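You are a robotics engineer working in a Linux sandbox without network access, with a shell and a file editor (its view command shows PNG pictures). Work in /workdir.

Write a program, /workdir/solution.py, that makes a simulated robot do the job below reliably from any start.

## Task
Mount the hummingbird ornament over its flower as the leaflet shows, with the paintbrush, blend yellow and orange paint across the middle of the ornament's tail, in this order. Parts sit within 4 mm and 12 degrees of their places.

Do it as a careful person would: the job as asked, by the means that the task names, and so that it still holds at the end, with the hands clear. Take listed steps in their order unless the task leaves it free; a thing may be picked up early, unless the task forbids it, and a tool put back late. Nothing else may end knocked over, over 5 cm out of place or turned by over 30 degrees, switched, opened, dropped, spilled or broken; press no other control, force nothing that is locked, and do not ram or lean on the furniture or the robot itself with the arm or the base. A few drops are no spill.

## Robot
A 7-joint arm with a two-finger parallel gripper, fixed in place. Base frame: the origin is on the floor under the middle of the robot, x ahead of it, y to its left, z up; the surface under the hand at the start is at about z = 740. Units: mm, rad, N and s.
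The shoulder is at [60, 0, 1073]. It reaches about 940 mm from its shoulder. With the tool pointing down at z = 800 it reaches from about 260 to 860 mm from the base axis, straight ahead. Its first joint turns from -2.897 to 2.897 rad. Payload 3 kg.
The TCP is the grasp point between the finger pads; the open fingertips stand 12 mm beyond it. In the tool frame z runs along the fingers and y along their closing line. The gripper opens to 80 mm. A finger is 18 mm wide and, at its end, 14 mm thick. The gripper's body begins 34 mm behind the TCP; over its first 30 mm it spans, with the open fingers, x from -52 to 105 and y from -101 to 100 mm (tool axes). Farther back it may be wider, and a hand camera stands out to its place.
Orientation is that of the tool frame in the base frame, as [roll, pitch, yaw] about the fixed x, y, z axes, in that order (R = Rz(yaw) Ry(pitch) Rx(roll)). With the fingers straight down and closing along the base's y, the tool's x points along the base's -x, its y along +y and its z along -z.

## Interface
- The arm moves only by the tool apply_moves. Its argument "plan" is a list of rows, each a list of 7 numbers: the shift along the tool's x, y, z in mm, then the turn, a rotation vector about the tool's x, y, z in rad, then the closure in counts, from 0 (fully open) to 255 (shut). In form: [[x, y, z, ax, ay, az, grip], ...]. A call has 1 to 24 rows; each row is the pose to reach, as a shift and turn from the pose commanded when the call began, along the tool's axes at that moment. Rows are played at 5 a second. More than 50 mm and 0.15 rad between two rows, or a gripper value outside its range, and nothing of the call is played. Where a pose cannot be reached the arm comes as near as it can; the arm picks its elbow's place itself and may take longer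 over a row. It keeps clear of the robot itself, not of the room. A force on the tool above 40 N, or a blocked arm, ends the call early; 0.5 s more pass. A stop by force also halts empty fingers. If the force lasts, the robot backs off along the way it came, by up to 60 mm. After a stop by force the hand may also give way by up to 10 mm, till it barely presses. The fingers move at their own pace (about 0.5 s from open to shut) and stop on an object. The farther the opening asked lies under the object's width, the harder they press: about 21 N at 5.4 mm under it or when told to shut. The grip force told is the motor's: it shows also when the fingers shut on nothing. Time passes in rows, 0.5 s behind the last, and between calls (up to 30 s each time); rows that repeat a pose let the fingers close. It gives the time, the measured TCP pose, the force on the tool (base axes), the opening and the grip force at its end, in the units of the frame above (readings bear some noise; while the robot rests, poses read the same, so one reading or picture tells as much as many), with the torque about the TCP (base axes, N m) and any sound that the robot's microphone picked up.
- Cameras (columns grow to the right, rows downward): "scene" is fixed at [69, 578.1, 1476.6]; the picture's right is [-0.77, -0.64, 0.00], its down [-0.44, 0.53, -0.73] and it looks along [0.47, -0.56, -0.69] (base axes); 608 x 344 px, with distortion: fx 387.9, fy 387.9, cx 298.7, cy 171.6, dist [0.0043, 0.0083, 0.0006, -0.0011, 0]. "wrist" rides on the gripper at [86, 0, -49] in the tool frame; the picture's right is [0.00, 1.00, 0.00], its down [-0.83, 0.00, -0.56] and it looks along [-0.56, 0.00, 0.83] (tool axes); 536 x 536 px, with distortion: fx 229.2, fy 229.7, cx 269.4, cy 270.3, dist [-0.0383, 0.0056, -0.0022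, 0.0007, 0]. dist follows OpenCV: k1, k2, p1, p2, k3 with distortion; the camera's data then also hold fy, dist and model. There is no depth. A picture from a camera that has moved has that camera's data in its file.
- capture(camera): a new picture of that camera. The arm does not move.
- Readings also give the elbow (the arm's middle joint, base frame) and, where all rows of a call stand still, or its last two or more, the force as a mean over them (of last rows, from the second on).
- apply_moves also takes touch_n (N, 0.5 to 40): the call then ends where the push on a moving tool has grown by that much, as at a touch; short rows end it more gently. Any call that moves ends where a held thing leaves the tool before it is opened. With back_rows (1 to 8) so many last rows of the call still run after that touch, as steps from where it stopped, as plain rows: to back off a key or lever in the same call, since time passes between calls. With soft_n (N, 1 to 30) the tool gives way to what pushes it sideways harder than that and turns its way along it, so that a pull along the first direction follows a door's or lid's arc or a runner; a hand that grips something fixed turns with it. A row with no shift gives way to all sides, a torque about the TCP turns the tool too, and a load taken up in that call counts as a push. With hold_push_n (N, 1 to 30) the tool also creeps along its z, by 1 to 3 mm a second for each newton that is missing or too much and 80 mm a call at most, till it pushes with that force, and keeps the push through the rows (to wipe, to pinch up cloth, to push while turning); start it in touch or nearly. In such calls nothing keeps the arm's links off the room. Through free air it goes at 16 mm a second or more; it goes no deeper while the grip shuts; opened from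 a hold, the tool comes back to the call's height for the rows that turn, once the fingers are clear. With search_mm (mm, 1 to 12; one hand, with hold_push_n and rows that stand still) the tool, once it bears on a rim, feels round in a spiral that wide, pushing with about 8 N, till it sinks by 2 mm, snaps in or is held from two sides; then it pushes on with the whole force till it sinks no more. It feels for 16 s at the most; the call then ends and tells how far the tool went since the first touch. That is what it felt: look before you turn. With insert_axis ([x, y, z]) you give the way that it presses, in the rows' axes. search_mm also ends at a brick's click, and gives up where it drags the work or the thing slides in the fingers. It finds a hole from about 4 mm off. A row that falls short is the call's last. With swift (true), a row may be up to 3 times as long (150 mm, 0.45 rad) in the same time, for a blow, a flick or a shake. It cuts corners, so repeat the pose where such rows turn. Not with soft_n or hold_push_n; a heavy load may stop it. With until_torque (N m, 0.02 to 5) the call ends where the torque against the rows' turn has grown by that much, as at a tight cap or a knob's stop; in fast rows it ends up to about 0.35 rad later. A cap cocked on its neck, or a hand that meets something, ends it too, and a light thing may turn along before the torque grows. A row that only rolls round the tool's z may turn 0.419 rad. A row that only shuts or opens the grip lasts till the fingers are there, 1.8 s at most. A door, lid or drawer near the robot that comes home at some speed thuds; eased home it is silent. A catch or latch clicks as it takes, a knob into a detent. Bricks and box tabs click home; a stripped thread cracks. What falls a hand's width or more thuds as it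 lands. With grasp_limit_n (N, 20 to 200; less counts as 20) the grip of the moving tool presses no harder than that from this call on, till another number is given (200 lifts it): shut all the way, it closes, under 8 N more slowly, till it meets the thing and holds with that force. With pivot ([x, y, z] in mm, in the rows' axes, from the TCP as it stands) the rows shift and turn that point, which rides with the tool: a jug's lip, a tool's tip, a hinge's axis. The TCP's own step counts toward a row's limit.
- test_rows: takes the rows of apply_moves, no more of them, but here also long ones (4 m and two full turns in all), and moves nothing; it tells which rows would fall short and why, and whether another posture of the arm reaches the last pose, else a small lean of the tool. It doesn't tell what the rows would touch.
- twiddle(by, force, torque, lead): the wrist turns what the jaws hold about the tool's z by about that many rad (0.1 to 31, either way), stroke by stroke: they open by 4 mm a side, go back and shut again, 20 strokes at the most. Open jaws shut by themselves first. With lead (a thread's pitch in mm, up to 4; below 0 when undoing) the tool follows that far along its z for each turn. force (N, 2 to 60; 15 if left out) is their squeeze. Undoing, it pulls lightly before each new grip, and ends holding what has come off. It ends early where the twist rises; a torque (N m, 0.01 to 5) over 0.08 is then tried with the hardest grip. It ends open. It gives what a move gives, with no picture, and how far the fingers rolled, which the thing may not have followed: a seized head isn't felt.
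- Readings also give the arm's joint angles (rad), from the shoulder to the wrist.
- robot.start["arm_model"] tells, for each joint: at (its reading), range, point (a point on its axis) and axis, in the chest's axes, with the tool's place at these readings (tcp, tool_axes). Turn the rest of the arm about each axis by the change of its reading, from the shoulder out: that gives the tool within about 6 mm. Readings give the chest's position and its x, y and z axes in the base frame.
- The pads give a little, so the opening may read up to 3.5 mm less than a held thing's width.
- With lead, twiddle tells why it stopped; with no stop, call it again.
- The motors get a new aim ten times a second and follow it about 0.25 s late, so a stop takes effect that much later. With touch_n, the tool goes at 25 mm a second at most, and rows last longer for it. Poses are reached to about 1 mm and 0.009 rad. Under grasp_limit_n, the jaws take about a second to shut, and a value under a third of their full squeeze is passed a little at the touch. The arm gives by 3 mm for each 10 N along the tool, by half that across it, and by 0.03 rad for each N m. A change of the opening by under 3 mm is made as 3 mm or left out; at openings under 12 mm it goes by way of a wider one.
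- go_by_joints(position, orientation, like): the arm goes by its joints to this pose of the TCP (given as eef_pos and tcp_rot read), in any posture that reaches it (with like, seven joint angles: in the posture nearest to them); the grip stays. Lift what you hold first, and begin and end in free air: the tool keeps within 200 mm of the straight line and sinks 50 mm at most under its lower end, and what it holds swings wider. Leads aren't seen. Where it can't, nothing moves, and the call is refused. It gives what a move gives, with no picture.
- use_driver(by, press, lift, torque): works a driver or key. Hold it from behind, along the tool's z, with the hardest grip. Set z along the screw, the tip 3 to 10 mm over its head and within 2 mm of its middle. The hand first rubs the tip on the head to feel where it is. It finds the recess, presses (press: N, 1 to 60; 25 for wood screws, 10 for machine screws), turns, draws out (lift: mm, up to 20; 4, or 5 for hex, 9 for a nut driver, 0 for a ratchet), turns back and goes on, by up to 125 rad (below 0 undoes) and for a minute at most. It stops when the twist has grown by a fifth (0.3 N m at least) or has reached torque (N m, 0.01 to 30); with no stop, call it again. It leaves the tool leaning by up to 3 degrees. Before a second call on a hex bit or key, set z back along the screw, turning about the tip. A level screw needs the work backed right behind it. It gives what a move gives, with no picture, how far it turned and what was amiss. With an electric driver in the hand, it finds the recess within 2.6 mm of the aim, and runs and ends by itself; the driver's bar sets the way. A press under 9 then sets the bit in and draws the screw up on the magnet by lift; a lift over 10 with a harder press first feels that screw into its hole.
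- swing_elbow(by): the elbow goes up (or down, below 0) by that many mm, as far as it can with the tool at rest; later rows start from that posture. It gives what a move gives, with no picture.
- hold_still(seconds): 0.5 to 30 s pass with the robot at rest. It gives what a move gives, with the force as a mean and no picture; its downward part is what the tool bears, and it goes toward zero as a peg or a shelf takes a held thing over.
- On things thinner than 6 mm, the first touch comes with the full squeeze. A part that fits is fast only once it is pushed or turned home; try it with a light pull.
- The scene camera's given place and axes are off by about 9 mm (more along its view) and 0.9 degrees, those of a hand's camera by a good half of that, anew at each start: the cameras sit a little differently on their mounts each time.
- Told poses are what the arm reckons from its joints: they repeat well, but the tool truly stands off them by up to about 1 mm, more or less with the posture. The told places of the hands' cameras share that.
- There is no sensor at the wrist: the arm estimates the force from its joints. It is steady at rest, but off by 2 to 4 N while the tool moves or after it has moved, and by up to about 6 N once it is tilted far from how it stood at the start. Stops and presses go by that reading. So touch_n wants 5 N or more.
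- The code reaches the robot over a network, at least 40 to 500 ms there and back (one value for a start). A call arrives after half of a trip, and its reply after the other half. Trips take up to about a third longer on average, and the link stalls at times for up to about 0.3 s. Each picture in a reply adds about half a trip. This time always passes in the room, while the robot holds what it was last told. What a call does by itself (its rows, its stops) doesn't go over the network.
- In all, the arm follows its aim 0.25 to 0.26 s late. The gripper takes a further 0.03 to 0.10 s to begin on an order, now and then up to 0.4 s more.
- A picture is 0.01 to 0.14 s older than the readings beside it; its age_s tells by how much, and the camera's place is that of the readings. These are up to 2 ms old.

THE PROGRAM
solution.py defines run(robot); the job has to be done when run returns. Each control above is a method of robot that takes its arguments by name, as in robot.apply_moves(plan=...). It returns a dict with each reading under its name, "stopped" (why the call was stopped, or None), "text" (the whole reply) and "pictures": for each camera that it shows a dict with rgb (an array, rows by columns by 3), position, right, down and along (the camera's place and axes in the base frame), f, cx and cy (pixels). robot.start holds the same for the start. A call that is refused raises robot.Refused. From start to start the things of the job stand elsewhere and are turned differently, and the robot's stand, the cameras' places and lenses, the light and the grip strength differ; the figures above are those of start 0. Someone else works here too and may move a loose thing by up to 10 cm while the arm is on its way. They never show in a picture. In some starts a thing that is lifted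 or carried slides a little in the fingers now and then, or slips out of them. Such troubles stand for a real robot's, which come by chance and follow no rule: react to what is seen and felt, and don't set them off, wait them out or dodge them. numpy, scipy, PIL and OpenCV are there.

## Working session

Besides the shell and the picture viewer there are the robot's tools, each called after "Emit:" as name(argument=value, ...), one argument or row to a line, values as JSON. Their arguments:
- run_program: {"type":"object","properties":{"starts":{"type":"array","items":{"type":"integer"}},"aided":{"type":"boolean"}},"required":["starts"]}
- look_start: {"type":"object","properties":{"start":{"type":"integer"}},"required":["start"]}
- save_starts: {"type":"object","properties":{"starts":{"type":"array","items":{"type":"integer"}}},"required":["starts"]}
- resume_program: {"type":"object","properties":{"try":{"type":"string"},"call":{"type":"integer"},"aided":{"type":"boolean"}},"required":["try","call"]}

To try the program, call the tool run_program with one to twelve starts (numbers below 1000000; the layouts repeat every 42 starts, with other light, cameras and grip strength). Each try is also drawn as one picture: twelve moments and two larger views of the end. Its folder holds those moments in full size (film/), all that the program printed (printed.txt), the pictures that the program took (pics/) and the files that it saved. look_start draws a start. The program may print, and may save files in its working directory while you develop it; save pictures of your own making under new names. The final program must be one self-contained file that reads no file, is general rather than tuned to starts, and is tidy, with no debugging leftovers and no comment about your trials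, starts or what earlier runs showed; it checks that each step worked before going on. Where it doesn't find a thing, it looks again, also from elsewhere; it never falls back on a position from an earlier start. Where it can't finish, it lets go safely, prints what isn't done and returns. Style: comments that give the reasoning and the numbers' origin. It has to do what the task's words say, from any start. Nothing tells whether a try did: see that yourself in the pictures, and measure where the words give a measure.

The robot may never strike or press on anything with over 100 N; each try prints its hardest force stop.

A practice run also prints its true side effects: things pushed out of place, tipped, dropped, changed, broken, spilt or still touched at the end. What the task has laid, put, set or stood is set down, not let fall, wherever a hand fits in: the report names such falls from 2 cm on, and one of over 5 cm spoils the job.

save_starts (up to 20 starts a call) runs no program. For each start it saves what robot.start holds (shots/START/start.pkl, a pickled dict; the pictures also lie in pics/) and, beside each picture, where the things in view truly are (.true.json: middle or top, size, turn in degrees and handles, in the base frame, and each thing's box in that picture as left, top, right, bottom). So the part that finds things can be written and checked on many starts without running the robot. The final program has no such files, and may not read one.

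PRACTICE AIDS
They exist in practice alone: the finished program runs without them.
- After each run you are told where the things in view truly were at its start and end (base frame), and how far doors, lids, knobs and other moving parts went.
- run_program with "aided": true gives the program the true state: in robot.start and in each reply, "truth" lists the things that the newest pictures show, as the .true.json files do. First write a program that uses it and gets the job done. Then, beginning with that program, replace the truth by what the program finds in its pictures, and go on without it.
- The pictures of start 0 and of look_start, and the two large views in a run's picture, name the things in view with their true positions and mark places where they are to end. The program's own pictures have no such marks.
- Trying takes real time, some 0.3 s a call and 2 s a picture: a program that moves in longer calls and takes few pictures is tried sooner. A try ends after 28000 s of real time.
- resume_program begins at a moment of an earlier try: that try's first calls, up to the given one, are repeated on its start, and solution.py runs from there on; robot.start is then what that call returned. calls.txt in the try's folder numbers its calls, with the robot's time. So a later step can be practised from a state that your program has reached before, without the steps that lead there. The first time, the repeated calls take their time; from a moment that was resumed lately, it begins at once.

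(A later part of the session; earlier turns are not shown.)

```bash
cd /workdir && cat src/50_colour.py src/55_held.py src/60_arm.py
```

```text
# ---------------------------------------------------------------------------------------------
# Colours. A colour is (log red/green, log blue/green) less the same for the blue table top in
# that picture, which takes out exposure and colour cast. The class limits were read off
# pictures of the things.
# ---------------------------------------------------------------------------------------------

def chroma(view):
    """Per pixel: redness, blueness and log brightness, each relative to the table's."""
    if "chroma" not in view.maps:
        red, green, blue = np.moveaxis(np.log(np.maximum(view.image, 0) + 6), 2, 0)
        colour = np.dstack([red - green, blue - green, green])
        if view.mount.table_colour is None:
            # The first picture looks straight at the table, which fills most of its middle.
            view.mount.table_colour = np.median(colour[100:320, 130:400], axis=(0, 1))
        reference = view.mount.table_colour
        table = (np.linalg.norm((colour - reference)[..., :2], axis=2) < 0.08) & (view.unhidden() > 0)
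        if table.sum() > 5000:
            reference = np.median(colour[table], axis=0)
        view.maps["chroma"] = (colour - reference).astype(np.float32)
    return np.moveaxis(view.maps["chroma"], 2, 0)


def above(value, limit, softness=0.06):
    return np.clip((value - limit) / (2 * softness) + 0.5, 0, 1)


def near(a, b, centre, radius):
    return above(radius, np.hypot(a - centre[0], b - centre[1]), 0.3 * radius)


COLOURS = {
    "table": lambda a, b, v: near(a, 0.7 * b, (-0.01, 0), 0.09),
    "slate": lambda a, b, v: near(a, b, (0.14, -0.06), 0.07),
    "dish": lambda a, b, v: near(a, b, (0.16, -0.17), 0.085),
    "paper": lambda a, b, v: near(a, b, (0.21, -0.16), 0.08) * above(v, -0.3, 0.3),
    "pine": lambda a, b, v: near(a, b, (0.36, -0.44), 0.13),
    "oak": lambda a, b, v: near(a, b, (0.54, -0.55), 0.13),
    "green": lambda a, b, v: above(-b, 0.42, 0.15) * above(0.05, a),
    "red": lambda a, b, v: above(a, 0.65, 0.2) * above(b, -0.55, 0.1),
    "blue": lambda a, b, v: above(b, 0.18, 0.08) * above(0.05, a),
    "yellow": lambda a, b, v: above(-b, 0.9, 0.15) * above(a, 0.2) * above(0.62, a),
    "orange": lambda a, b, v: above(-b, 0.7, 0.1) * above(a, 0.66),
    "warm": lambda a, b, v: above(a, 0.27) * above(-b, 0.27),
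    "dark": lambda a, b, v: above(-v, 0.7, 0.25) * above(a, 0.12),
    "black": lambda a, b, v: above(-v, 0.9, 0.3),
    "thing": lambda a, b, v: above(np.hypot(a, 0.8 * b), 0.15, 0.06),
}


def colour_map(view, name):
    """How well each pixel fits a colour class, from 0 to 1."""
    if name not in view.maps:
        view.maps[name] = COLOURS[name](*chroma(view)).astype(np.float32)
    return view.maps[name]


class Evidence:
    """What some views show of the colour classes, less what known things account for."""

    def __init__(self, views, known=()):
        self.views, self.known, self.maps = views, known, {}

    def of(self, view, name):
        if (view, name) not in self.maps:
            taken = np.zeros(view.rgb.shape[:2], np.uint8)
            for shape, T in self.known:
                if shape is DISH and name in PAINTS:
                    taken |= view.silhouette([rings((3, 13)) + (*PAINTS[name], 0)], T)
                # Leaflet and bird show every colour.
                elif name in ("thing", shape.colour) or (name != "table" and shape in (LEAFLET, BIRD)):
                    taken |= view.silhouette(shape.pieces, T)
            taken = cv2.dilate(taken, np.ones((5, 5), np.uint8))
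            self.maps[view, name] = colour_map(view, name) * (1 - np.float32(0.7) * taken)
        return self.maps[view, name]

    def at(self, name, points, views=None):
        """The mean fit to a colour class at these points; near views are sharper and count more."""
        total, weight = 0.0, 1e-3
        for view in self.views if views is None else views:
            pixels = view.project(points)
            share = sample(view.unhidden(), pixels) * (
                400 / np.linalg.norm(points - view.camera[:3, 3], axis=-1)) ** 3
            total, weight = total + share * sample(self.of(view, name), pixels), weight + share
        return total / weight

    def best_views(self, point, radius, count=4):
        """The views that show most of the surroundings of a point, and show them largest."""
        around = point + rings((0, 0.4 * radius), (0, radius), sides=6)
        worth = [sample(view.unhidden(), view.project(around)).mean() ** 2
                 / np.linalg.norm(point - view.camera[:3, 3]) for view in self.views]
        return [self.views[k] for k in np.argsort(worth)[::-1][:count] if worth[k] > 0]

    def agreement(self, shape, poses, views=None):
        """For each pose, how well the shape's patches fit their colours; 1 at best."""
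        poses = np.asarray(poses)
        total = sum(weight * self.at(name, points @ np.swapaxes(poses[..., :3, :3], -1, -2)
                                     + poses[..., None, :3, 3], views).mean(-1)
                    for name, points, weight in shape.patches)
        return total / sum(max(patch[2], 0) for patch in shape.patches)


# ---------------------------------------------------------------------------------------------
# Searching for things. Blobs of a thing's colour give places, a set of turns gives poses at
# each place, random steps improve the best of those, and the edges settle the rest.
# ---------------------------------------------------------------------------------------------

RANDOM = np.random.default_rng(0)
FLAT = np.array([1, 1, 0, 0, 0, 1.0])       # the freedoms of a thing that slides on the table
FREE = np.ones(6)
YAWS = np.array([turn(k * 10 * DEG * Z) for k in range(36)])
ALL_TURNS = np.array([pose(rotation=R) for R in Rotation.random(3000, random_state=0).as_matrix()])


def blobs(evidence, shape, centre, reach, height, allowed, count):
    """The places within reach of a centre where most of the shape's main colour is seen."""
    cell = 4.0 if shape.radius < 150 else 12.0
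    axis = np.arange(-reach, reach + 1, cell)
    points = grid(centre[0] + axis, centre[1] + axis, height)
    inside = allowed(points) & (np.linalg.norm(points[:, :2] - centre[:2], axis=1) <= reach)
    seen = np.zeros(len(points), np.float32)
    seen[inside] = evidence.at(shape.colour, points[inside]) ** 2
    seen = cv2.GaussianBlur(seen.reshape(len(axis), -1), (0, 0), 0.35 * shape.radius / cell).ravel() * inside
    places = []
    while len(places) < count and seen.max() > 0.02:
        places.append(points[seen.argmax()])
        seen[np.linalg.norm(points - places[-1], axis=1) < 0.6 * shape.radius] = 0
    return places


def improve(score, poses, middle, spread, axes=np.eye(3)):
    """Lets each pose climb to a better score by random steps of shrinking size.

    spread is the first step's size along and about the axes, which pass through middle."""
    poses = np.array(poses)
    best, rows = score(poses), np.arange(len(poses))
    for scale in np.geomspace(1, 0.08, 10):
        steps = RANDOM.normal(size=(len(poses), 40, 6)) * spread * scale
        turns = Rotation.from_rotvec(steps[..., 3:].reshape(-1, 3) @ axes.T).as_matrix()
        tried = np.repeat(poses[:, None], 40, 1)
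        centres = tried[..., :3, :3] @ middle + tried[..., :3, 3] + steps[..., :3] @ axes.T
        tried[..., :3, :3] = turns.reshape(len(poses), 40, 3, 3) @ tried[..., :3, :3]
        tried[..., :3, 3] = centres - tried[..., :3, :3] @ middle
        scores = score(tried)
        winner = scores.argmax(1)
        better = scores[rows, winner] > best
        poses[better], best[better] = tried[rows, winner][better], scores[rows, winner][better]
    return poses, best


def settle(evidence, shape, T, freedom, views=None, reaches=(5, 4, 3, 2, 2)):
    """Fits a pose to the edges. Returns it with its quality: the mean of the colours' agreement
    and the edges' support."""
    views = evidence.best_views(apply(T, shape.middle), shape.radius) if views is None else views
    T, support = fit(views, shape, T, freedom * (4, 4, 4, 0.1, 0.1, 0.1), pose(apply(T, shape.middle)),
                     evidence.known, reaches)
    return T, (support + float(evidence.agreement(shape, T, views))) / 2


def search(evidence, shape, places, stance=None, freedom=FREE):
    """The best pose at one of the places and its quality. stance is a pose whose tilt and height
    the search begins with; without one the thing may lie any way."""
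    middle, found = shape.patches[0][1].mean(0), []
    kept, placed = (20, FREE) if stance is None else (4, FLAT)
    for place in places:
        views = evidence.best_views(place, shape.radius)
        if not views:
            continue
        poses = ALL_TURNS.copy() if stance is None else YAWS @ stance
        poses[:, :3, 3] += (place - poses[:, :3, :3] @ middle - poses[:, :3, 3]) * placed[:3]

        def score(poses):
            return evidence.agreement(shape, poses, views)

        starts = []
        for k in np.argsort(-score(poses)):
            if all(np.trace(poses[k, :3, :3].T @ T[:3, :3]) < 1 + 2 * math.cos(0.5) for T in starts):
                starts.append(poses[k])
                if len(starts) == kept:
                    break
        spread = freedom * np.repeat([0.15 * shape.radius, 0.15], 3)
        found += [(value, T, views) for T, value in zip(*improve(score, starts, middle, spread))]
    found.sort(key=lambda entry: -entry[0])
    settled = [settle(evidence, shape, T, freedom, views) for value, T, views in found[:kept + 2]
               if value > 0.8 * found[0][0]]
    return max(settled, key=lambda entry: entry[1], default=(None, 0.0))


def survey_targets(evidence):
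    """Places for overview pictures, (point, azimuth, tilt), over table that the views show.

    There has to be table to either side of the hand too, as a wall may stand at its edge."""
    patch = grid(range(-150, 51, 20), range(-30, 31, 20), 0)
    targets = []
    for radius, tilt, azimuths in [(450, 10 * DEG, range(-90, 91, 30)), (760, 25 * DEG, range(-100, 101, 20))]:
        for azimuth in np.array(azimuths) * DEG:
            place = shift(SHOULDER[0], 0, TABLE) @ turn(azimuth * Z) @ shift(radius)
            if all(evidence.at("table", apply(place, patch + side * Y)).mean() > 0.25 for side in (-130, 130)):
                targets.append((place[:3, 3], azimuth, tilt))
    return targets


def table_outline(evidence):
    """The corners of the table top: the convex hull of the largest stretch of its colour."""
    axis = np.arange(-1300, 1301, 10.0)
    points = grid(axis, axis, TABLE)
    mask = (evidence.at("table", points) > 0.7).reshape(len(axis), -1).astype(np.uint8)
    mask = cv2.morphologyEx(mask, cv2.MORPH_OPEN, np.ones((3, 3), np.uint8))
    _, labels, stats, _ = cv2.connectedComponentsWithStats(mask)
    top = points[labels.ravel() == 1 + stats[1:, cv2.CC_STAT_AREA].argmax(), :2]
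    return ConvexHull(top)


# ---------------------------------------------------------------------------------------------
# What the fingers hold. The pads fix all but three freedoms: a part may slide along them (the
# tool's x and z) and pivot between them (about its y).
# ---------------------------------------------------------------------------------------------

STILL = np.array([0.7, 0.3, 0.7, 0.012, 0.02, 0.012])
SLID = np.array([2.5, 0.3, 2.5, 0.012, 0.15, 0.012])


class HeldPart:
    """Finds the held part's pose in one picture. depth is where along the tool's z the pads bear
    on it, and behind lists the things (shape, pose) whose colours must not be taken for its own."""

    def __init__(self, view, shape, depth, behind):
        self.view, self.shape, self.pads = view, shape, view.tool @ shift(z=depth)
        self.own = np.max([colour_map(view, name) for name, _, weight in shape.patches if weight > 0.25], 0)
        self.only_own = self.own * view.unhidden()
        for other, T in behind:
            if other is not PLINTH and apply(inverse(view.camera @ shift(z=20)) @ T, other.corners)[:, 2].min() > 0:
                self.only_own[cv2.dilate(view.silhouette(other.pieces, T), np.ones((5, 5), np.uint8)) > 0] = 0

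    def misses(self, T, shifts):
        """For copies of a pose moved by the shifts: how much of the silhouette is not borne out.

        It wants a step in the picture, with the part's colour on its inside only. The three
        freedoms move it up and down the picture, so its level stretches count most."""
        view = self.view
        points, normals, _ = contour(view, self.shape.pieces, T)
        pixels = view.project(apply(T, points) + np.reshape(shifts, (-1, 1, 3)))
        step = sample(view.image, pixels + 1.5 * normals) - sample(view.image, pixels - 1.5 * normals)
        miss = 0.6 * np.maximum(0, 1 - np.linalg.norm(step, axis=-1) / 20) - 0.15
        if self.shape is not BIRD:
            miss += 1 - sample(self.own, pixels - 2.5 * normals) + 0.6 * sample(self.only_own, pixels + 2.5 * normals)
        return (miss * sample(view.unhidden(), pixels)) @ (0.1 + normals[:, 1] ** 2)

    def guesses(self, T, count=4):
        """The likeliest slides and pivots, from a grid over all three."""
        local = inverse(self.pads) @ T
        sight = unit(apply(inverse(self.pads), self.view.camera[:3, 3] - apply(T, self.shape.middle)
                           + self.pads[:3, 3]) * (1, 0, 1))
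        # Across the line of sight a mm is 2 px; along it the picture changes little.
        shifts = grid(np.arange(-10, 10.1, 0.8), np.arange(-6, 6.1, 3), 0)[:, :2] @ [np.cross(Y, sight), sight]
        lever = np.linalg.norm(apply(local, self.shape.corners)[:, [0, 2]], axis=1).max()
        angles = np.linspace(-0.5, 0.5, 2 * int(lever / 3) + 1)
        changes = np.vstack([np.c_[shifts, np.tile(angle * Y, (len(shifts), 1))] for angle in angles])
        costs = ((changes / SLID) ** 2).sum(1) + np.concatenate(
            [self.misses(self.pads @ turn(angle * Y) @ local, shifts @ self.pads[:3, :3].T) for angle in angles])
        best = []
        for _ in range(count):
            best.append(changes[costs.argmin()])
            costs[(np.abs(changes - best[-1]) < (3, 1, 3, 1, 0.06, 1)).all(1)] = math.inf
        return best

    def fit(self, grip, height=None):
        """The part's pose in the tool frame and the fit's quality, given its last such pose.
        height is that of its origin, if a touch has told it."""
        view, shape, T = self.view, self.shape, self.view.tool @ grip
        # A wing is no flat plate, so the bird also settles a little out of the pads' plane.
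        still = STILL * (3 if shape is BIRD else 1)
        options = []
        for start in [None, np.zeros(6)] + self.guesses(T):
            spread = still if start is None else np.maximum(still, SLID)
            found, support = fit([view], shape, T, spread, self.pads, (), (4, 3, 2, 2), start, height)
            change = inverse(self.pads) @ found @ inverse(T) @ self.pads
            oddness = np.sum((np.r_[change[:3, 3], rotvec(change)] / spread) ** 2) + (0 if start is None else 3)
            options.append((self.misses(found, (0, 0, 0))[0] + oddness, found, support))
        if DEBUG: print('   ',[(round(o[0],1),f6(inverse(self.pads)@o[1]@inverse(T)@self.pads)) for o in options])
        _, found, support = min(options, key=lambda option: option[0])
        points = apply(found, shape.patches[0][1])
        points = points[in_sight(view, points)]
        share = sample(self.own, view.project(points)).mean() if len(points) > 2 else support
        return inverse(view.tool) @ found, (support + share) / 2


# ---------------------------------------------------------------------------------------------
# The arm
# ---------------------------------------------------------------------------------------------

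class Arm:
    """Moves are given as poses in the base frame and sent as rows from the measured pose."""

    def __init__(self, robot):
        self.robot = robot
        self.reading = robot.start
        self.closure = 0
        self.mount_samples = []
        self.mount = Mount(inverse(self.pose) @ told_camera(robot.start["pictures"]["wrist"]))

    @property
    def pose(self):
        return pose(self.reading["eef_pos"], Rotation.from_euler("xyz", self.reading["tcp_rot"]).as_matrix())

    @property
    def joints(self):
        return np.array(self.reading["joint angles"], float)

    @property
    def gap(self):
        return float(self.reading["finger_gap"])

    @property
    def force(self):
        return np.array(self.reading["contact_force"], float)

    def play(self, poses, origin=None, **options):
        """Plays the poses, one a row. False if a touch, a force or the arm's reach ended it.

        origin is the present pose where a picture has told it better than the readings do."""
        for first in range(0, len(poses), 24):
            here = inverse(self.pose if origin is None else origin if first == 0 else poses[first - 1])
            rows = [[*map(float, (here @ T)[:3, 3]), *map(float, rotvec(here @ T)), self.closure]
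                    for T in poses[first:first + 24]]
            self.reading = self.robot.apply_moves(plan=rows, **options)
            if self.reading["stopped"] or "out of reach" in self.reading["text"]:
                return False
        return True

    def slide(self, goal, step=20.0, origin=None, **options):
        return self.play(line(self.pose if origin is None else origin, goal, step), origin, **options)

    def set_gap(self, gap, **options):
        self.closure = int(round(255 * (1 - min(max(gap, 0), 80) / 80)))
        self.play([self.pose], **options)

    def go(self, goal, room):
        route = find_route(self.pose, self.joints, goal, room)
        if route is None:
            raise Setback("no free way for the arm")
        if not self.play(route):
            raise Setback("the arm was stopped on its way")
        self.keep_elbow_up(room)

    def keep_elbow_up(self, room):
        """The arm's own choice of elbow drifts; bring it back to the posture planned with."""
        found = posture(self.pose)
        if found is not None and np.linalg.norm(found[1] - self.reading["elbow"]) > 70 and room(self.pose) > 15:
            try:
                self.reading = self.robot.go_by_joints(
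                    position=self.reading["eef_pos"], orientation=self.reading["tcp_rot"],
                    like=found[0].tolist())
            except self.robot.Refused:
                pass

    def look(self):
        picture = self.robot.capture(camera="wrist")["pictures"]["wrist"]
        if not self.mount.calibrated:
            # eef_pos is noisy by some tenths of a mm, so the told mount is averaged.
            self.mount_samples.append(inverse(self.pose) @ told_camera(picture))
            samples = np.array(self.mount_samples)
            self.mount.told = pose(samples[:, :3, 3].mean(0),
                                   Rotation.from_matrix(samples[:, :3, :3]).mean().as_matrix())
        return View(picture, self.mount, self.gap)

    def aimed_at(self, target, distance, azimuth, tilt):
        """The tool pose whose camera sees the target along a line tilted towards the azimuth."""
        T = turn(azimuth * Z) @ turn((math.acos(self.mount.told[2, 2]) - tilt) * Y) @ DOWN
        T[:3, 3] = np.asarray(target) - apply(T @ self.mount.told, (0, 0, distance))
        return T

    def effort(self, T):
        """A cost for going to a pose: joint travel, and nearness to the ends of the ranges."""
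        q = posture(T)[0]
        return 0.15 * np.abs(q - self.joints).max() + strain(q)


def strain(q):
    """Grows from zero as a posture nears a joint's end, the stretched elbow or a straight wrist."""
    margin = np.minimum(q - JOINT_LOW, JOINT_HIGH - q)
    return float(np.sum(np.maximum(0, 1 - margin / 0.35) ** 2) + 0.2 * max(0.0, abs(q[4]) - 0.8))
```

```bash
cd /workdir && cat src/70_scene.py src/72_grasps.py src/75_job.py src/80_mount.py src/90_run.py
```

```text
# ---------------------------------------------------------------------------------------------
# Where things are
# ---------------------------------------------------------------------------------------------

# In the order in which they are looked for: what is found no longer misleads the later ones.
SHAPES = {"leaflet": LEAFLET, "plinth": PLINTH, "block": BLOCK, "post": POST, "stem": STEM,
          "dish": DISH, "rest": REST, "brush": BRUSH, "flower": FLOWER, "lower leaf": LEAF,
          "upper leaf": LEAF, "bird": BIRD}
ALWAYS_FLAT = ("leaflet", "plinth", "block", "dish", "rest")
GOOD = 0.62         # quality: true poses reach 0.7 to 1, false ones stay under 0.55


def upright(T):
    return T[2, 2] > math.cos(6 * DEG)


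class Scene:
    def __init__(self, fixed_camera):
        self.poses = {}
        self.mounted = []       # the parts that ride on the plinth
        self.table = None
        self.fixtures = balls((*fixed_camera, 70))

    def known(self, *but):
        return [(SHAPES[name], T) for name, T in self.poses.items() if name not in but]

    def cloud(self, *but):
        return np.vstack([self.fixtures] + [apply(T, shape.cloud) for shape, T in self.known(*but)])

    def middle(self, name):
        return apply(self.poses[name], SHAPES[name].middle)

    def note(self, name, T):
        if name == "brush":
            # It is round, so the roll about its length is chosen with its y level.
            T = pose(T[:3, 3], frame(T[:3, 3], T[:3, 0], np.cross(Z, T[:3, 0]))[:3, [2, 1, 0]] * (1, 1, -1))
        if name == "plinth":
            for part in self.mounted:
                self.poses[part] = T @ inverse(self.poses[name]) @ self.poses[part]
        self.poses[name] = T

    def on_table(self, points, margin=10):
        return (points[:, :2] @ self.table.equations[:, :2].T + self.table.equations[:, 2]).max(1) < -margin

    def ground(self, place):
        """The height of what a thing at this place would lie on."""
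        tops = [T[2, 3] + SHAPES[name].corners[:, 2].max() for name, T in self.poses.items()
                if name in ("plinth", "block")
                and (np.abs(apply(inverse(T), place))[:2] < SHAPES[name].corners.max(0)[:2]).all()]
        return max(tops, default=TABLE)

    def seek(self, name, views, centre=SHOULDER, reach=1150):
        """Searches the views for a thing within reach of a centre; returns pose and quality."""
        shape, evidence = SHAPES[name], Evidence(views, self.known(name))
        height = TABLE + (60 if name == "leaflet" else min(shape.middle[2], 15) + 3)
        places = blobs(evidence, shape, centre, reach, height, self.on_table, 6 if name == "leaflet" else 4)
        # Height and tilt only show in several views of a calibrated camera.
        solid = len(views) > 1 and views[0].mount.calibrated
        if name == "brush":
            # It lies on the table, or up to 9 mm higher and 7 degrees askew on dish or rest.
            return search(evidence, shape, places, shift(z=TABLE + 9), FLAT + 0.3 * solid * (FREE - FLAT))
        T, quality = search(evidence, shape, places, self.poses.get(name, shift(z=TABLE)), FLAT)
        may_lie = name == "bird" or (name not in ALWAYS_FLAT and solid)
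        if may_lie and len(views) > 1 and quality < 0.82:
            places = [place + (self.ground(place) - TABLE) * Z for place in places[:2]]
            other, other_quality = search(evidence, shape, places)
            if other_quality > quality + 0.04:
                return other, other_quality
        return T, quality

    def chart(self, views):
        """Finds all things in the overview pictures, well enough to keep clear of them."""
        self.table = table_outline(Evidence(views))
        self.poses = {}
        for name in SHAPES:
            if name in self.poses:
                continue
            T, quality = self.seek(name, views)
            # Until the camera is calibrated, the edges of several views do not quite meet.
            if quality > GOOD - 0.15:
                self.note(name, T)
                if name == "block":
                    self.stock_block(Evidence(views))

    def stock_block(self, evidence):
        """The block is the same both ways round, but for the post and the stem in it."""
        slots = {"post": POST_IN_BLOCK, "stem": STEM_IN_BLOCK}
        ways = [self.poses["block"] @ turn(angle * Z) for angle in (0, math.pi)]
        T = max(ways, key=lambda T: sum(evidence.agreement(SHAPES[n], T @ slots[n]) for n in slots))
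        self.poses["block"] = T
        for name, slot in slots.items():
            if evidence.agreement(SHAPES[name], T @ slot) > 0.15:
                self.poses[name] = T @ slot

    def add_wall(self):
        """Takes the table's edge behind the leaflet for a wall."""
        back = self.poses["leaflet"][:3, 1]
        corners = cv2.boxPoints(cv2.minAreaRect(self.table.points[self.table.vertices].astype(np.float32)))
        k = np.argmax((corners + np.roll(corners, -1, 0)) @ back[:2])
        edge = np.linspace(corners[k], corners[(k + 1) % 4], 70)
        wall = [np.c_[edge, np.full(len(edge), z)] for z in np.arange(TABLE, 1300, 25)]
        self.fixtures = np.vstack([self.fixtures] + wall)

    def watch(self, view, hiding=()):
        """Follows things that someone has moved: those that this view shows to be gone."""
        evidence = Evidence([view])
        for name, T in list(self.poses.items()):
            shape = SHAPES[name]
            points = apply(T, shape.patches[0][1])
            if name in self.mounted + ["leaflet"] or np.linalg.norm(points[0] - view.camera[:3, 3]) > 450:
                continue
            visible = in_sight(view, points, self.known(name) + list(hiding))
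            if visible.mean() > 0.6 and evidence.at(shape.colour, points[visible]).mean() < 0.5:
                found, quality = self.seek(name, [view], self.middle(name), 130)
                if quality > GOOD + 0.1:
                    self.note(name, found)


# ---------------------------------------------------------------------------------------------
# How each part may be held, and where it goes
# ---------------------------------------------------------------------------------------------

Grasp = collections.namedtuple("Grasp", "tool width opening cost")      # tool: in the part's frame


def grasps_at(shape, centre, closing, width, cost=0.0, depths=(0, 4)):
    """All ways to pinch a shape at one spot: from all round the closing line, with the camera
    on either side, and with the spot some depths out from the TCP towards the fingertips."""
    found = []
    opening = max(width + 10, 18)
    start = np.cross(closing, X if abs(unit(closing)[0]) < 0.7 else Y)
    for side, roll, depth in itertools.product((1, -1), range(0, 360, 10), depths):
        tool = frame(centre, start, side * np.asarray(closing)) @ turn(roll * DEG * Y) @ shift(z=-depth)
        points = apply(inverse(tool), shape.cloud)
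        if box_distance(HAND_BOXES, points) > 3 and box_distance(finger_boxes(width + 5), points) > 0.2:
            found.append(Grasp(tool, width, opening, cost + 0.04 * depth))
    return found


def wing_grasps(wing, cost):
    points = np.array(wing)[:, :3]
    normal = np.linalg.svd(points - points.mean(0))[2][2]
    # Near the root, where the wing is broad and the bird's weight has little lever.
    spots = [(1 - out) * points[[1, 6]].mean(0) + out * points[[3, 4, 5]].mean(0) for out in (0.35, 0.55)]
    return [g for k, spot in enumerate(spots) for g in grasps_at(BIRD, spot, normal, 3, cost + 0.1 * k)]


def brush_grasps():
    """The bristles are on the camera's side. Only the handle's line of contact with the pads
    keeps the brush from pivoting, so it should be long."""
    found, along = [], np.linspace(-15, 15, 61)[:, None] * X
    for x, lean, depth in itertools.product((10, 22, -2, -14), (0, 10, 20, 30), np.arange(3, 12.5, 1.0)):
        tool = shift(x) @ turn((math.pi - lean * DEG) * Y) @ turn(math.pi * Z) @ shift(z=-depth)
        contact = apply(inverse(tool), along + x * X)
        length = 0.5 * np.sum((np.abs(contact[:, 0]) < 9) & (contact[:, 2] < 11))
        if length > 8:
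            found.append(Grasp(tool, 10, 20, abs(x - 10) / 80 + (19 - length) / 20 + 0.04 * depth))
    return found


@functools.cache
def grasps_of(shape):
    level = [np.array([math.cos(a), math.sin(a), 0]) for a in np.arange(8) * math.pi / 8]
    if shape is POST:
        return [g for d in (X, Y) for z, cost in [(78, 0), (62, 0.2)]
                for g in grasps_at(shape, z * Z, d, 14, cost, (0, 5))]
    if shape is STEM:
        return [g for d in (X, Y) for z in (8, 60) for g in grasps_at(shape, z * Z, d, 8, 0, (0, 5))]
    if shape is LEAF:
        return grasps_at(shape, 8 * Z, Y, 20, 0, (5.5, 7.5, 9.5))
    if shape is FLOWER:
        return ([g for d in level[1::2] for g in grasps_at(shape, 27 * Z, d, 44, 0, (0, 3))]
                + [g for d in level for g in grasps_at(shape, 6 * Z, d, 22, 0.5, (6,))])
    if shape is BIRD:
        return (wing_grasps(RIGHT_WING, 0) + wing_grasps(LEFT_WING, 0)
                + grasps_at(shape, (20, 0, 31), Y, 19, 0.3, (3, 6)))
    return brush_grasps()


# holder: what it goes into or onto. place: its seat in the holder's frame, as the leaflet shows.
# travel: how far it slides from the first contact to the seat. turns: what leaves it the same.
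Seat = collections.namedtuple("Seat", "holder place travel turns")
HOLE_DEPTH, FLOWER_SOCKET, POST_SOCKET = 16.0, 10.0, 12.0
QUARTERS = [turn(k * 90 * DEG * Z) for k in range(4)]
END_OVER_END = shift(z=STEM_LENGTH) @ turn(math.pi * X)
SEATS = {
    "post": Seat("plinth", shift(*POST_HOLE, PLINTH_TOP - HOLE_DEPTH), HOLE_DEPTH, QUARTERS),
    "stem": Seat("plinth", shift(*STEM_HOLE, PLINTH_TOP - HOLE_DEPTH), HOLE_DEPTH,
                 QUARTERS + [T @ END_OVER_END for T in QUARTERS]),
    "lower leaf": Seat("stem", shift(z=HOLE_DEPTH), STEM_LENGTH - HOLE_DEPTH, [np.eye(4)]),
    "upper leaf": Seat("stem", shift(z=HOLE_DEPTH + LEAF_HEIGHT), STEM_LENGTH - HOLE_DEPTH - LEAF_HEIGHT,
                       [turn(-90 * DEG * Z)]),
    "flower": Seat("stem", shift(z=STEM_LENGTH - FLOWER_SOCKET), FLOWER_SOCKET,
                   [turn(k * 45 * DEG * Z) for k in range(8)]),
    "bird": Seat("post", shift(z=POST_LENGTH - POST_SOCKET), POST_SOCKET, [np.eye(4)]),
}
APPROACH = 45.0     # the hand comes in, and leaves, along its fingers over this length
GRIP_FORCE = 25.0
HOVER = 12.0        # from this high the camera sees under the part to the mouth of its seat


def pose_cost(T, grasp, points):
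    """The cost of gripping or letting go at this tool pose; inf if the hand cannot."""
    fingers = finger_boxes(grasp.opening)
    if T[2, 2] > 0.1 or height_of(fingers, T) < 0.7 or height_of(HAND_BOXES, T) < 4:
        return math.inf
    least, worst = math.inf, 0.0
    for back, needed in [(0, 1.5), (15, 1.5), (30, 1.5), (APPROACH, 4)]:
        there = T @ shift(z=-back)
        room = clearance(there, grasp.opening, points, table_under_fingers=False)
        if room < needed:
            return math.inf
        least, worst = min(least, room), max(worst, strain(posture(there)[0]))
    if posture(shift(z=60) @ T) is None:
        return math.inf
    return worst + 0.5 * math.acos(-T[2, 2]) ** 2 + 0.08 * max(0.0, 8 - least)


# ---------------------------------------------------------------------------------------------
# Looking, taking and putting down
# ---------------------------------------------------------------------------------------------

class Handler:
    def __init__(self, robot):
        self.arm = Arm(robot)
        self.scene = Scene(robot.start["pictures"]["scene"]["position"])
        self.held = self.grasp = self.grip = None       # grip: the held thing's pose in the tool frame

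    def room(self):
        points, gap = self.scene.cloud(), self.arm.gap
        load = (SHAPES[self.held], self.grip) if self.held else None
        return lambda T: clearance(T, gap, points, load)

    def go(self, T):
        self.arm.go(T, self.room())

    def look(self):
        view = self.arm.look()
        if view.mount.calibrated:
            self.scene.watch(view, self.load(view))
        return view

    def load(self, view):
        return [(SHAPES[self.held], view.tool @ self.grip)] if self.held else []

    def look_at(self, target, distance=170, tilt=10, side=0):
        """A picture from as near to the given distance and angles (degrees) as the arm gets."""
        outward, options = heading(target - SHOULDER), []
        for a, t, extra in itertools.product(range(-180, 180, 15), range(0, 80, 10), (0, 40, 90, 160)):
            T = self.arm.aimed_at(target, distance + extra, outward + a * DEG, t * DEG)
            found = posture(T)
            if found is not None:
                cost = abs(wrap((a - side) * DEG)) + abs(t - tilt) / 40 + extra / 80 + strain(found[0])
                options.append((cost, T))
        room = self.room()
        for _, T in sorted(options, key=lambda option: option[0]):
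            if room(T) > 22 and find_route(self.arm.pose, self.arm.joints, T, room):
                self.go(T)
                return self.look()
        raise Setback("no place to look from")

    def overview(self):
        """Pictures of the whole table, taken from high above all things."""
        azimuth = heading(self.arm.pose[:3, 3] - SHOULDER)
        first = apply(shift(SHOULDER[0], 0, TABLE) @ turn(azimuth * Z), 470 * X)
        self.go(self.arm.aimed_at(first, 480, azimuth, 10 * DEG))
        views, visited = [self.arm.look()], [first]
        while True:
            targets = [target for target in survey_targets(Evidence(views))
                       if np.linalg.norm(visited - target[0], axis=1).min() > 60]
            if not targets:
                return views
            place, azimuth, tilt = min(targets, key=lambda t: np.linalg.norm(t[0] - visited[-1]))
            visited.append(place)
            T = self.arm.aimed_at(place, 420, azimuth, tilt)
            if self.room()(T) > 30:
                self.go(T)
                views.append(self.arm.look())

    def get_bearings(self):
        """Charts the table, calibrates the hand camera on the plinth, and charts it again."""
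        scene, views = self.scene, self.overview()
        scene.chart(views)
        for name in ("leaflet", "plinth"):
            if name not in scene.poses:
                raise Setback(f"the {name} is not to be seen")
        scene.add_wall()
        close = [self.look_at(scene.middle("plinth") + 10 * Z, *angles) for angles in [
            (220, 20, -60), (150, 10, -90), (150, 45, 0), (150, 10, 90), (160, 40, 60)]]
        T = scene.poses["plinth"]
        wide = [view for view in views
                if sample(view.unhidden(), view.project(apply(T, PLINTH.corners))).min() > 0.9]
        # From far to near, since the camera's error shifts the nearest pictures most.
        T, _ = calibrate(wide + close[:1], PLINTH, T)
        T, support = calibrate(wide + close, PLINTH, T)
        if support < 0.7:
            raise Setback("the hand camera could not be calibrated")
        self.arm.mount.calibrated = True
        scene.chart(views + close)

    def find(self, name, near=None):
        """Gets a thing's pose from close pictures: at its last place, then all over the table."""
        scene, shape = self.scene, SHAPES[name]
        near = scene.middle(name) if name in scene.poses else near
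        for _ in range(3):
            views = []
            for tilt, side in [] if near is None else [(15, 0), (40, 60), (40, -60)]:
                views.append(self.look_at(near, 175, tilt, side))
                T, quality = self.refit(name, views)
                if quality < 0.8:
                    T, quality = max((T, quality), scene.seek(name, views, near, 200), key=lambda e: e[1])
                if quality > GOOD:
                    near = apply(T, shape.middle)
                    # One picture does for a thing that stands; the others have to be triangulated.
                    if len(views) == 3 or (quality > 0.75 and (len(views) == 2 or self.stands(name, T))):
                        scene.note(name, T)
                        return
            T, quality = scene.seek(name, self.overview())
            near = apply(T, shape.middle) if quality > GOOD - 0.15 else None
        raise Setback(f"the {name} is not to be found")

    def stands(self, name, T):
        return name in ALWAYS_FLAT or (name not in ("bird", "brush") and upright(T) and T[2, 3] < TABLE + 7)

    def refit(self, name, views):
        """Refines a known pose; one view cannot tell height and tilt, so it leaves them."""
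        T = self.scene.poses.get(name)
        if T is None:
            return None, 0.0
        freedom = FLAT if len(views) == 1 or self.stands(name, T) else FREE
        return settle(Evidence(views, self.scene.known(name)), SHAPES[name], T, freedom, views)

    def choose_grasp(self, name, use_cost):
        """The cheapest grasp for taking a thing and using it, and how it is to be used.

        use_cost(grasp) gives (cost, use). Returns None if no grasp does for both."""
        T, points = self.scene.poses[name], self.scene.cloud(name)
        options = [(grasp.cost + pose_cost(T @ grasp.tool, grasp, points), grasp)
                   for grasp in grasps_of(SHAPES[name])]
        best, choice = math.inf, None
        for cost, grasp in sorted(options, key=lambda option: option[0]):
            if cost >= best:
                break
            more, use = use_cost(grasp)
            if cost + more < best:
                best, choice = cost + more, (grasp, use)
        return choice

    def take(self, name, grasp):
        arm, scene = self.arm, self.scene
        planned = scene.poses[name]
        arm.set_gap(grasp.opening)
        self.go(planned @ grasp.tool @ shift(z=-APPROACH))
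        view = self.look()
        T, quality = self.refit(name, [view])
        distance, angle = difference(T, planned)
        if quality < GOOD or distance > 8 or angle > 12 * DEG:
            raise Setback(f"the {name} is not where it was")
        scene.note(name, T)
        goal = scene.poses[name] @ grasp.tool
        way = line(view.tool, goal @ shift(z=-30), 8) + line(goal @ shift(z=-30), goal, 3)
        arm.play(way, view.tool, touch_n=8)
        if difference(arm.pose, goal)[0] > 3:
            arm.slide(arm.pose @ shift(z=-30))
            raise Setback(f"the fingers met something on their way to the {name}")
        # Closing centres the part between the pads and lines it up with them; the rest of the
        # arm's error stays in the grip.
        error = inverse(goal) @ arm.look().tool
        arm.set_gap(0, grasp_limit_n=GRIP_FORCE)
        self.grip = inverse(grasp.tool @ shift(error[0, 3], 0, error[2, 3]) @ turn(rotvec(error)[1] * Y))
        self.held, self.grasp = name, grasp
        del scene.poses[name]
        if abs(arm.gap - grasp.width + 1.5) > 5:
            self.let_go()
            raise Setback(f"the fingers did not close on the {name}")
        start = arm.pose
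        lifted = arm.play(line(start, shift(z=20) @ start, 3) + line(shift(z=20) @ start, shift(z=42) @ start, 8))
        if not lifted:
            raise Setback(f"the {name} did not come up")
        self.check_grip(self.look())

    def check_grip(self, view):
        """Fits the held thing's pose in the hand. It may have slid along the pads or turned
        between them, while its other freedoms are small."""
        shape, evidence = SHAPES[self.held], Evidence([view])
        tool = view.tool
        before = tool @ self.grip
        tight = np.array([0.7, 0.3, 0.7, 0.012, 0.02, 0.012]) * (3 if self.held == "bird" else 1)
        loose = np.maximum(tight, (6, 0, 6, 0, 0.25, 0))

        def rated(T, spread):
            T, support = fit([view], shape, T, spread, tool, reaches=(6, 4, 3, 2, 2))
            return T, (support + self.seen_share(evidence, T)) / 2

        T, quality = rated(before, tight)
        if quality < 0.85:
            def score(poses):
                moved = np.linalg.norm(poses[..., :3, :3] @ shape.middle + poses[..., :3, 3]
                                       - apply(before, shape.middle), axis=-1)
                return evidence.agreement(shape, poses) - 0.003 * moved

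            found, _ = improve(score, [before] * 6, apply(inverse(before), tool[:3, 3]), loose, tool[:3, :3])
            other, other_quality = max((rated(start, loose / 2) for start in [before, *found]), key=lambda e: e[1])
            if other_quality > quality + 0.05:
                T, quality = other, other_quality
        if quality < GOOD - 0.1:
            raise Setback(f"the {self.held} is not as it should be in the fingers")
        self.grip = inverse(tool) @ T

    def seen_share(self, evidence, T):
        """How much of the held thing has its colour, counting only what the fingers leave in view."""
        view, (colour, points, _) = evidence.views[0], SHAPES[self.held].patches[0]
        points = apply(T, points)
        visible = sample(view.unhidden(), view.project(points)) > 0.99
        return float(evidence.at(colour, points[visible]).mean()) if visible.sum() > 2 else 0.0

    def let_go(self):
        """Opens the fingers and draws the hand back along them."""
        arm = self.arm
        self.scene.note(self.held, arm.pose @ self.grip)
        self.held = None
        arm.set_gap(self.grasp.opening)
        start = arm.pose
        arm.play(line(start, start @ shift(z=-20), 4) + line(start @ shift(z=-20), start @ shift(z=-APPROACH), 9))


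# ---------------------------------------------------------------------------------------------
# Mounting the parts
# ---------------------------------------------------------------------------------------------

class Assembler(Handler):
    def seat_pose(self, name):
        seat = SEATS[name]
        return self.scene.poses[seat.holder] @ seat.place

    def seat_cost(self, name, grasp, turns, points):
        """The cost of mounting with a grasp, and how: (turn, height of release over the seat)."""
        best = (math.inf, None)
        seat = SEATS[name]
        for way in turns:
            T = self.seat_pose(name) @ way @ grasp.tool
            if clearance(shift(z=seat.travel + HOVER + 10) @ T, grasp.width, points) < 3:
                continue
            # The palm may meet the stem before a leaf is down; the leaf then slides the rest.
            for early in (0, 4, 8) if SHAPES[name] is LEAF else (0,):
                cost = pose_cost(shift(z=early) @ T, grasp, points) + 0.06 * early
                if cost < best[0]:
                    best = (cost, (way, early))
        return best

    def sight_holder(self, name, view):
        """Updates plinth and holder from the picture that also shows the held part, so that the
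        camera's remaining error is the same for both."""
        scene, holder = self.scene, SEATS[name].holder
        evidence = Evidence([view], scene.known("plinth") + self.load(view))
        T, support = fit([view], PLINTH, scene.poses["plinth"], (3, 3, 0, 0, 0, 0.05),
                         hidden_by=evidence.known, reaches=(8, 5, 3, 2, 2))
        if support < 0.5:
            raise Setback("the plinth is not where it was")
        scene.note("plinth", T)
        if holder != "plinth":
            # Post and stem have 1 mm of play in their holes, and may lean within it.
            scene.poses[holder], support = fit(
                [view], SHAPES[holder], scene.poses[holder], (0.4, 0.4, 0, 0.015, 0.015, 0.03),
                hidden_by=scene.known(holder) + self.load(view), reaches=(5, 3, 2, 2))
        return support

    def align(self, name, way):
        """Brings the held part over the mouth of its seat; returns the last view."""
        for _ in range(4):
            view = self.look()
            self.check_grip(view)
            self.sight_holder(name, view)
            goal = self.tool_at(name, way, SEATS[name].travel + HOVER)
            distance, angle = difference(view.tool @ self.grip, goal @ self.grip)
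            if distance < 1.0 and angle < 1.5 * DEG:
                break
            self.arm.slide(goal, 4, view.tool)
        return view

    def tool_at(self, name, way, height):
        return self.seat_pose(name) @ shift(z=height) @ way @ inverse(self.grip)

    def height_over_seat(self, name, way):
        return apply(inverse(self.seat_pose(name)), (self.arm.pose @ self.grip @ inverse(way))[:3, 3])[2]

    def insert(self, name, way, early):
        arm, travel = self.arm, SEATS[name].travel
        self.go(self.tool_at(name, way, travel + HOVER + 10))
        view = self.align(name, way)
        stops = [view.tool] + [self.tool_at(name, way, h) for h in (travel + 7, travel + 2, travel - 6)]
        # Slowly past the mouth: at 1 mm a row, the arm's lag adds only some 4 N to a touch.
        entered = arm.play([T for a, b, step in zip(stops, stops[1:], (2, 2, 1)) for T in line(a, b, step)],
                           view.tool, touch_n=6)
        if not entered and self.height_over_seat(name, way) > travel - 3:
            down = -arm.pose[:3, :3].T @ self.seat_pose(name)[:3, 2]
            arm.play([arm.pose] * 3, hold_push_n=8, search_mm=4, insert_axis=down.tolist())
        left = self.height_over_seat(name, way)
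        if left > travel - 3:
            arm.slide(shift(z=HOVER) @ arm.pose, 4)
            raise Setback(f"the {name} did not find its seat")
        axis = self.seat_pose(name)[:3, 2]
        arm.slide(shift(*(-(left - (early or -3)) * axis)) @ arm.pose, 1.5, touch_n=7)
        self.let_go()

    def mount(self, name):
        scene = self.scene
        self.find(name)
        points = scene.cloud(name)
        choice = self.choose_grasp(name, lambda grasp: self.seat_cost(name, grasp, SEATS[name].turns, points))
        if choice is None:
            raise Setback(f"no way to hold the {name}")
        grasp, (way, early) = choice
        self.take(name, grasp)
        self.insert(name, way, early)
        scene.poses[name] = self.seat_pose(name) @ (way if name not in ("post", "stem") else np.eye(4))
        scene.mounted.append(name)


def run(robot):
    job = Assembler(robot)
    job.get_bearings()
    for name in SEATS:
        for _ in range(3):
            try:
                job.mount(name)
                break
            except Setback as why:
                print(why)
                if job.held:
                    return
    job.look_at(job.scene.middle("plinth") + 60 * Z, 200, 50)
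```

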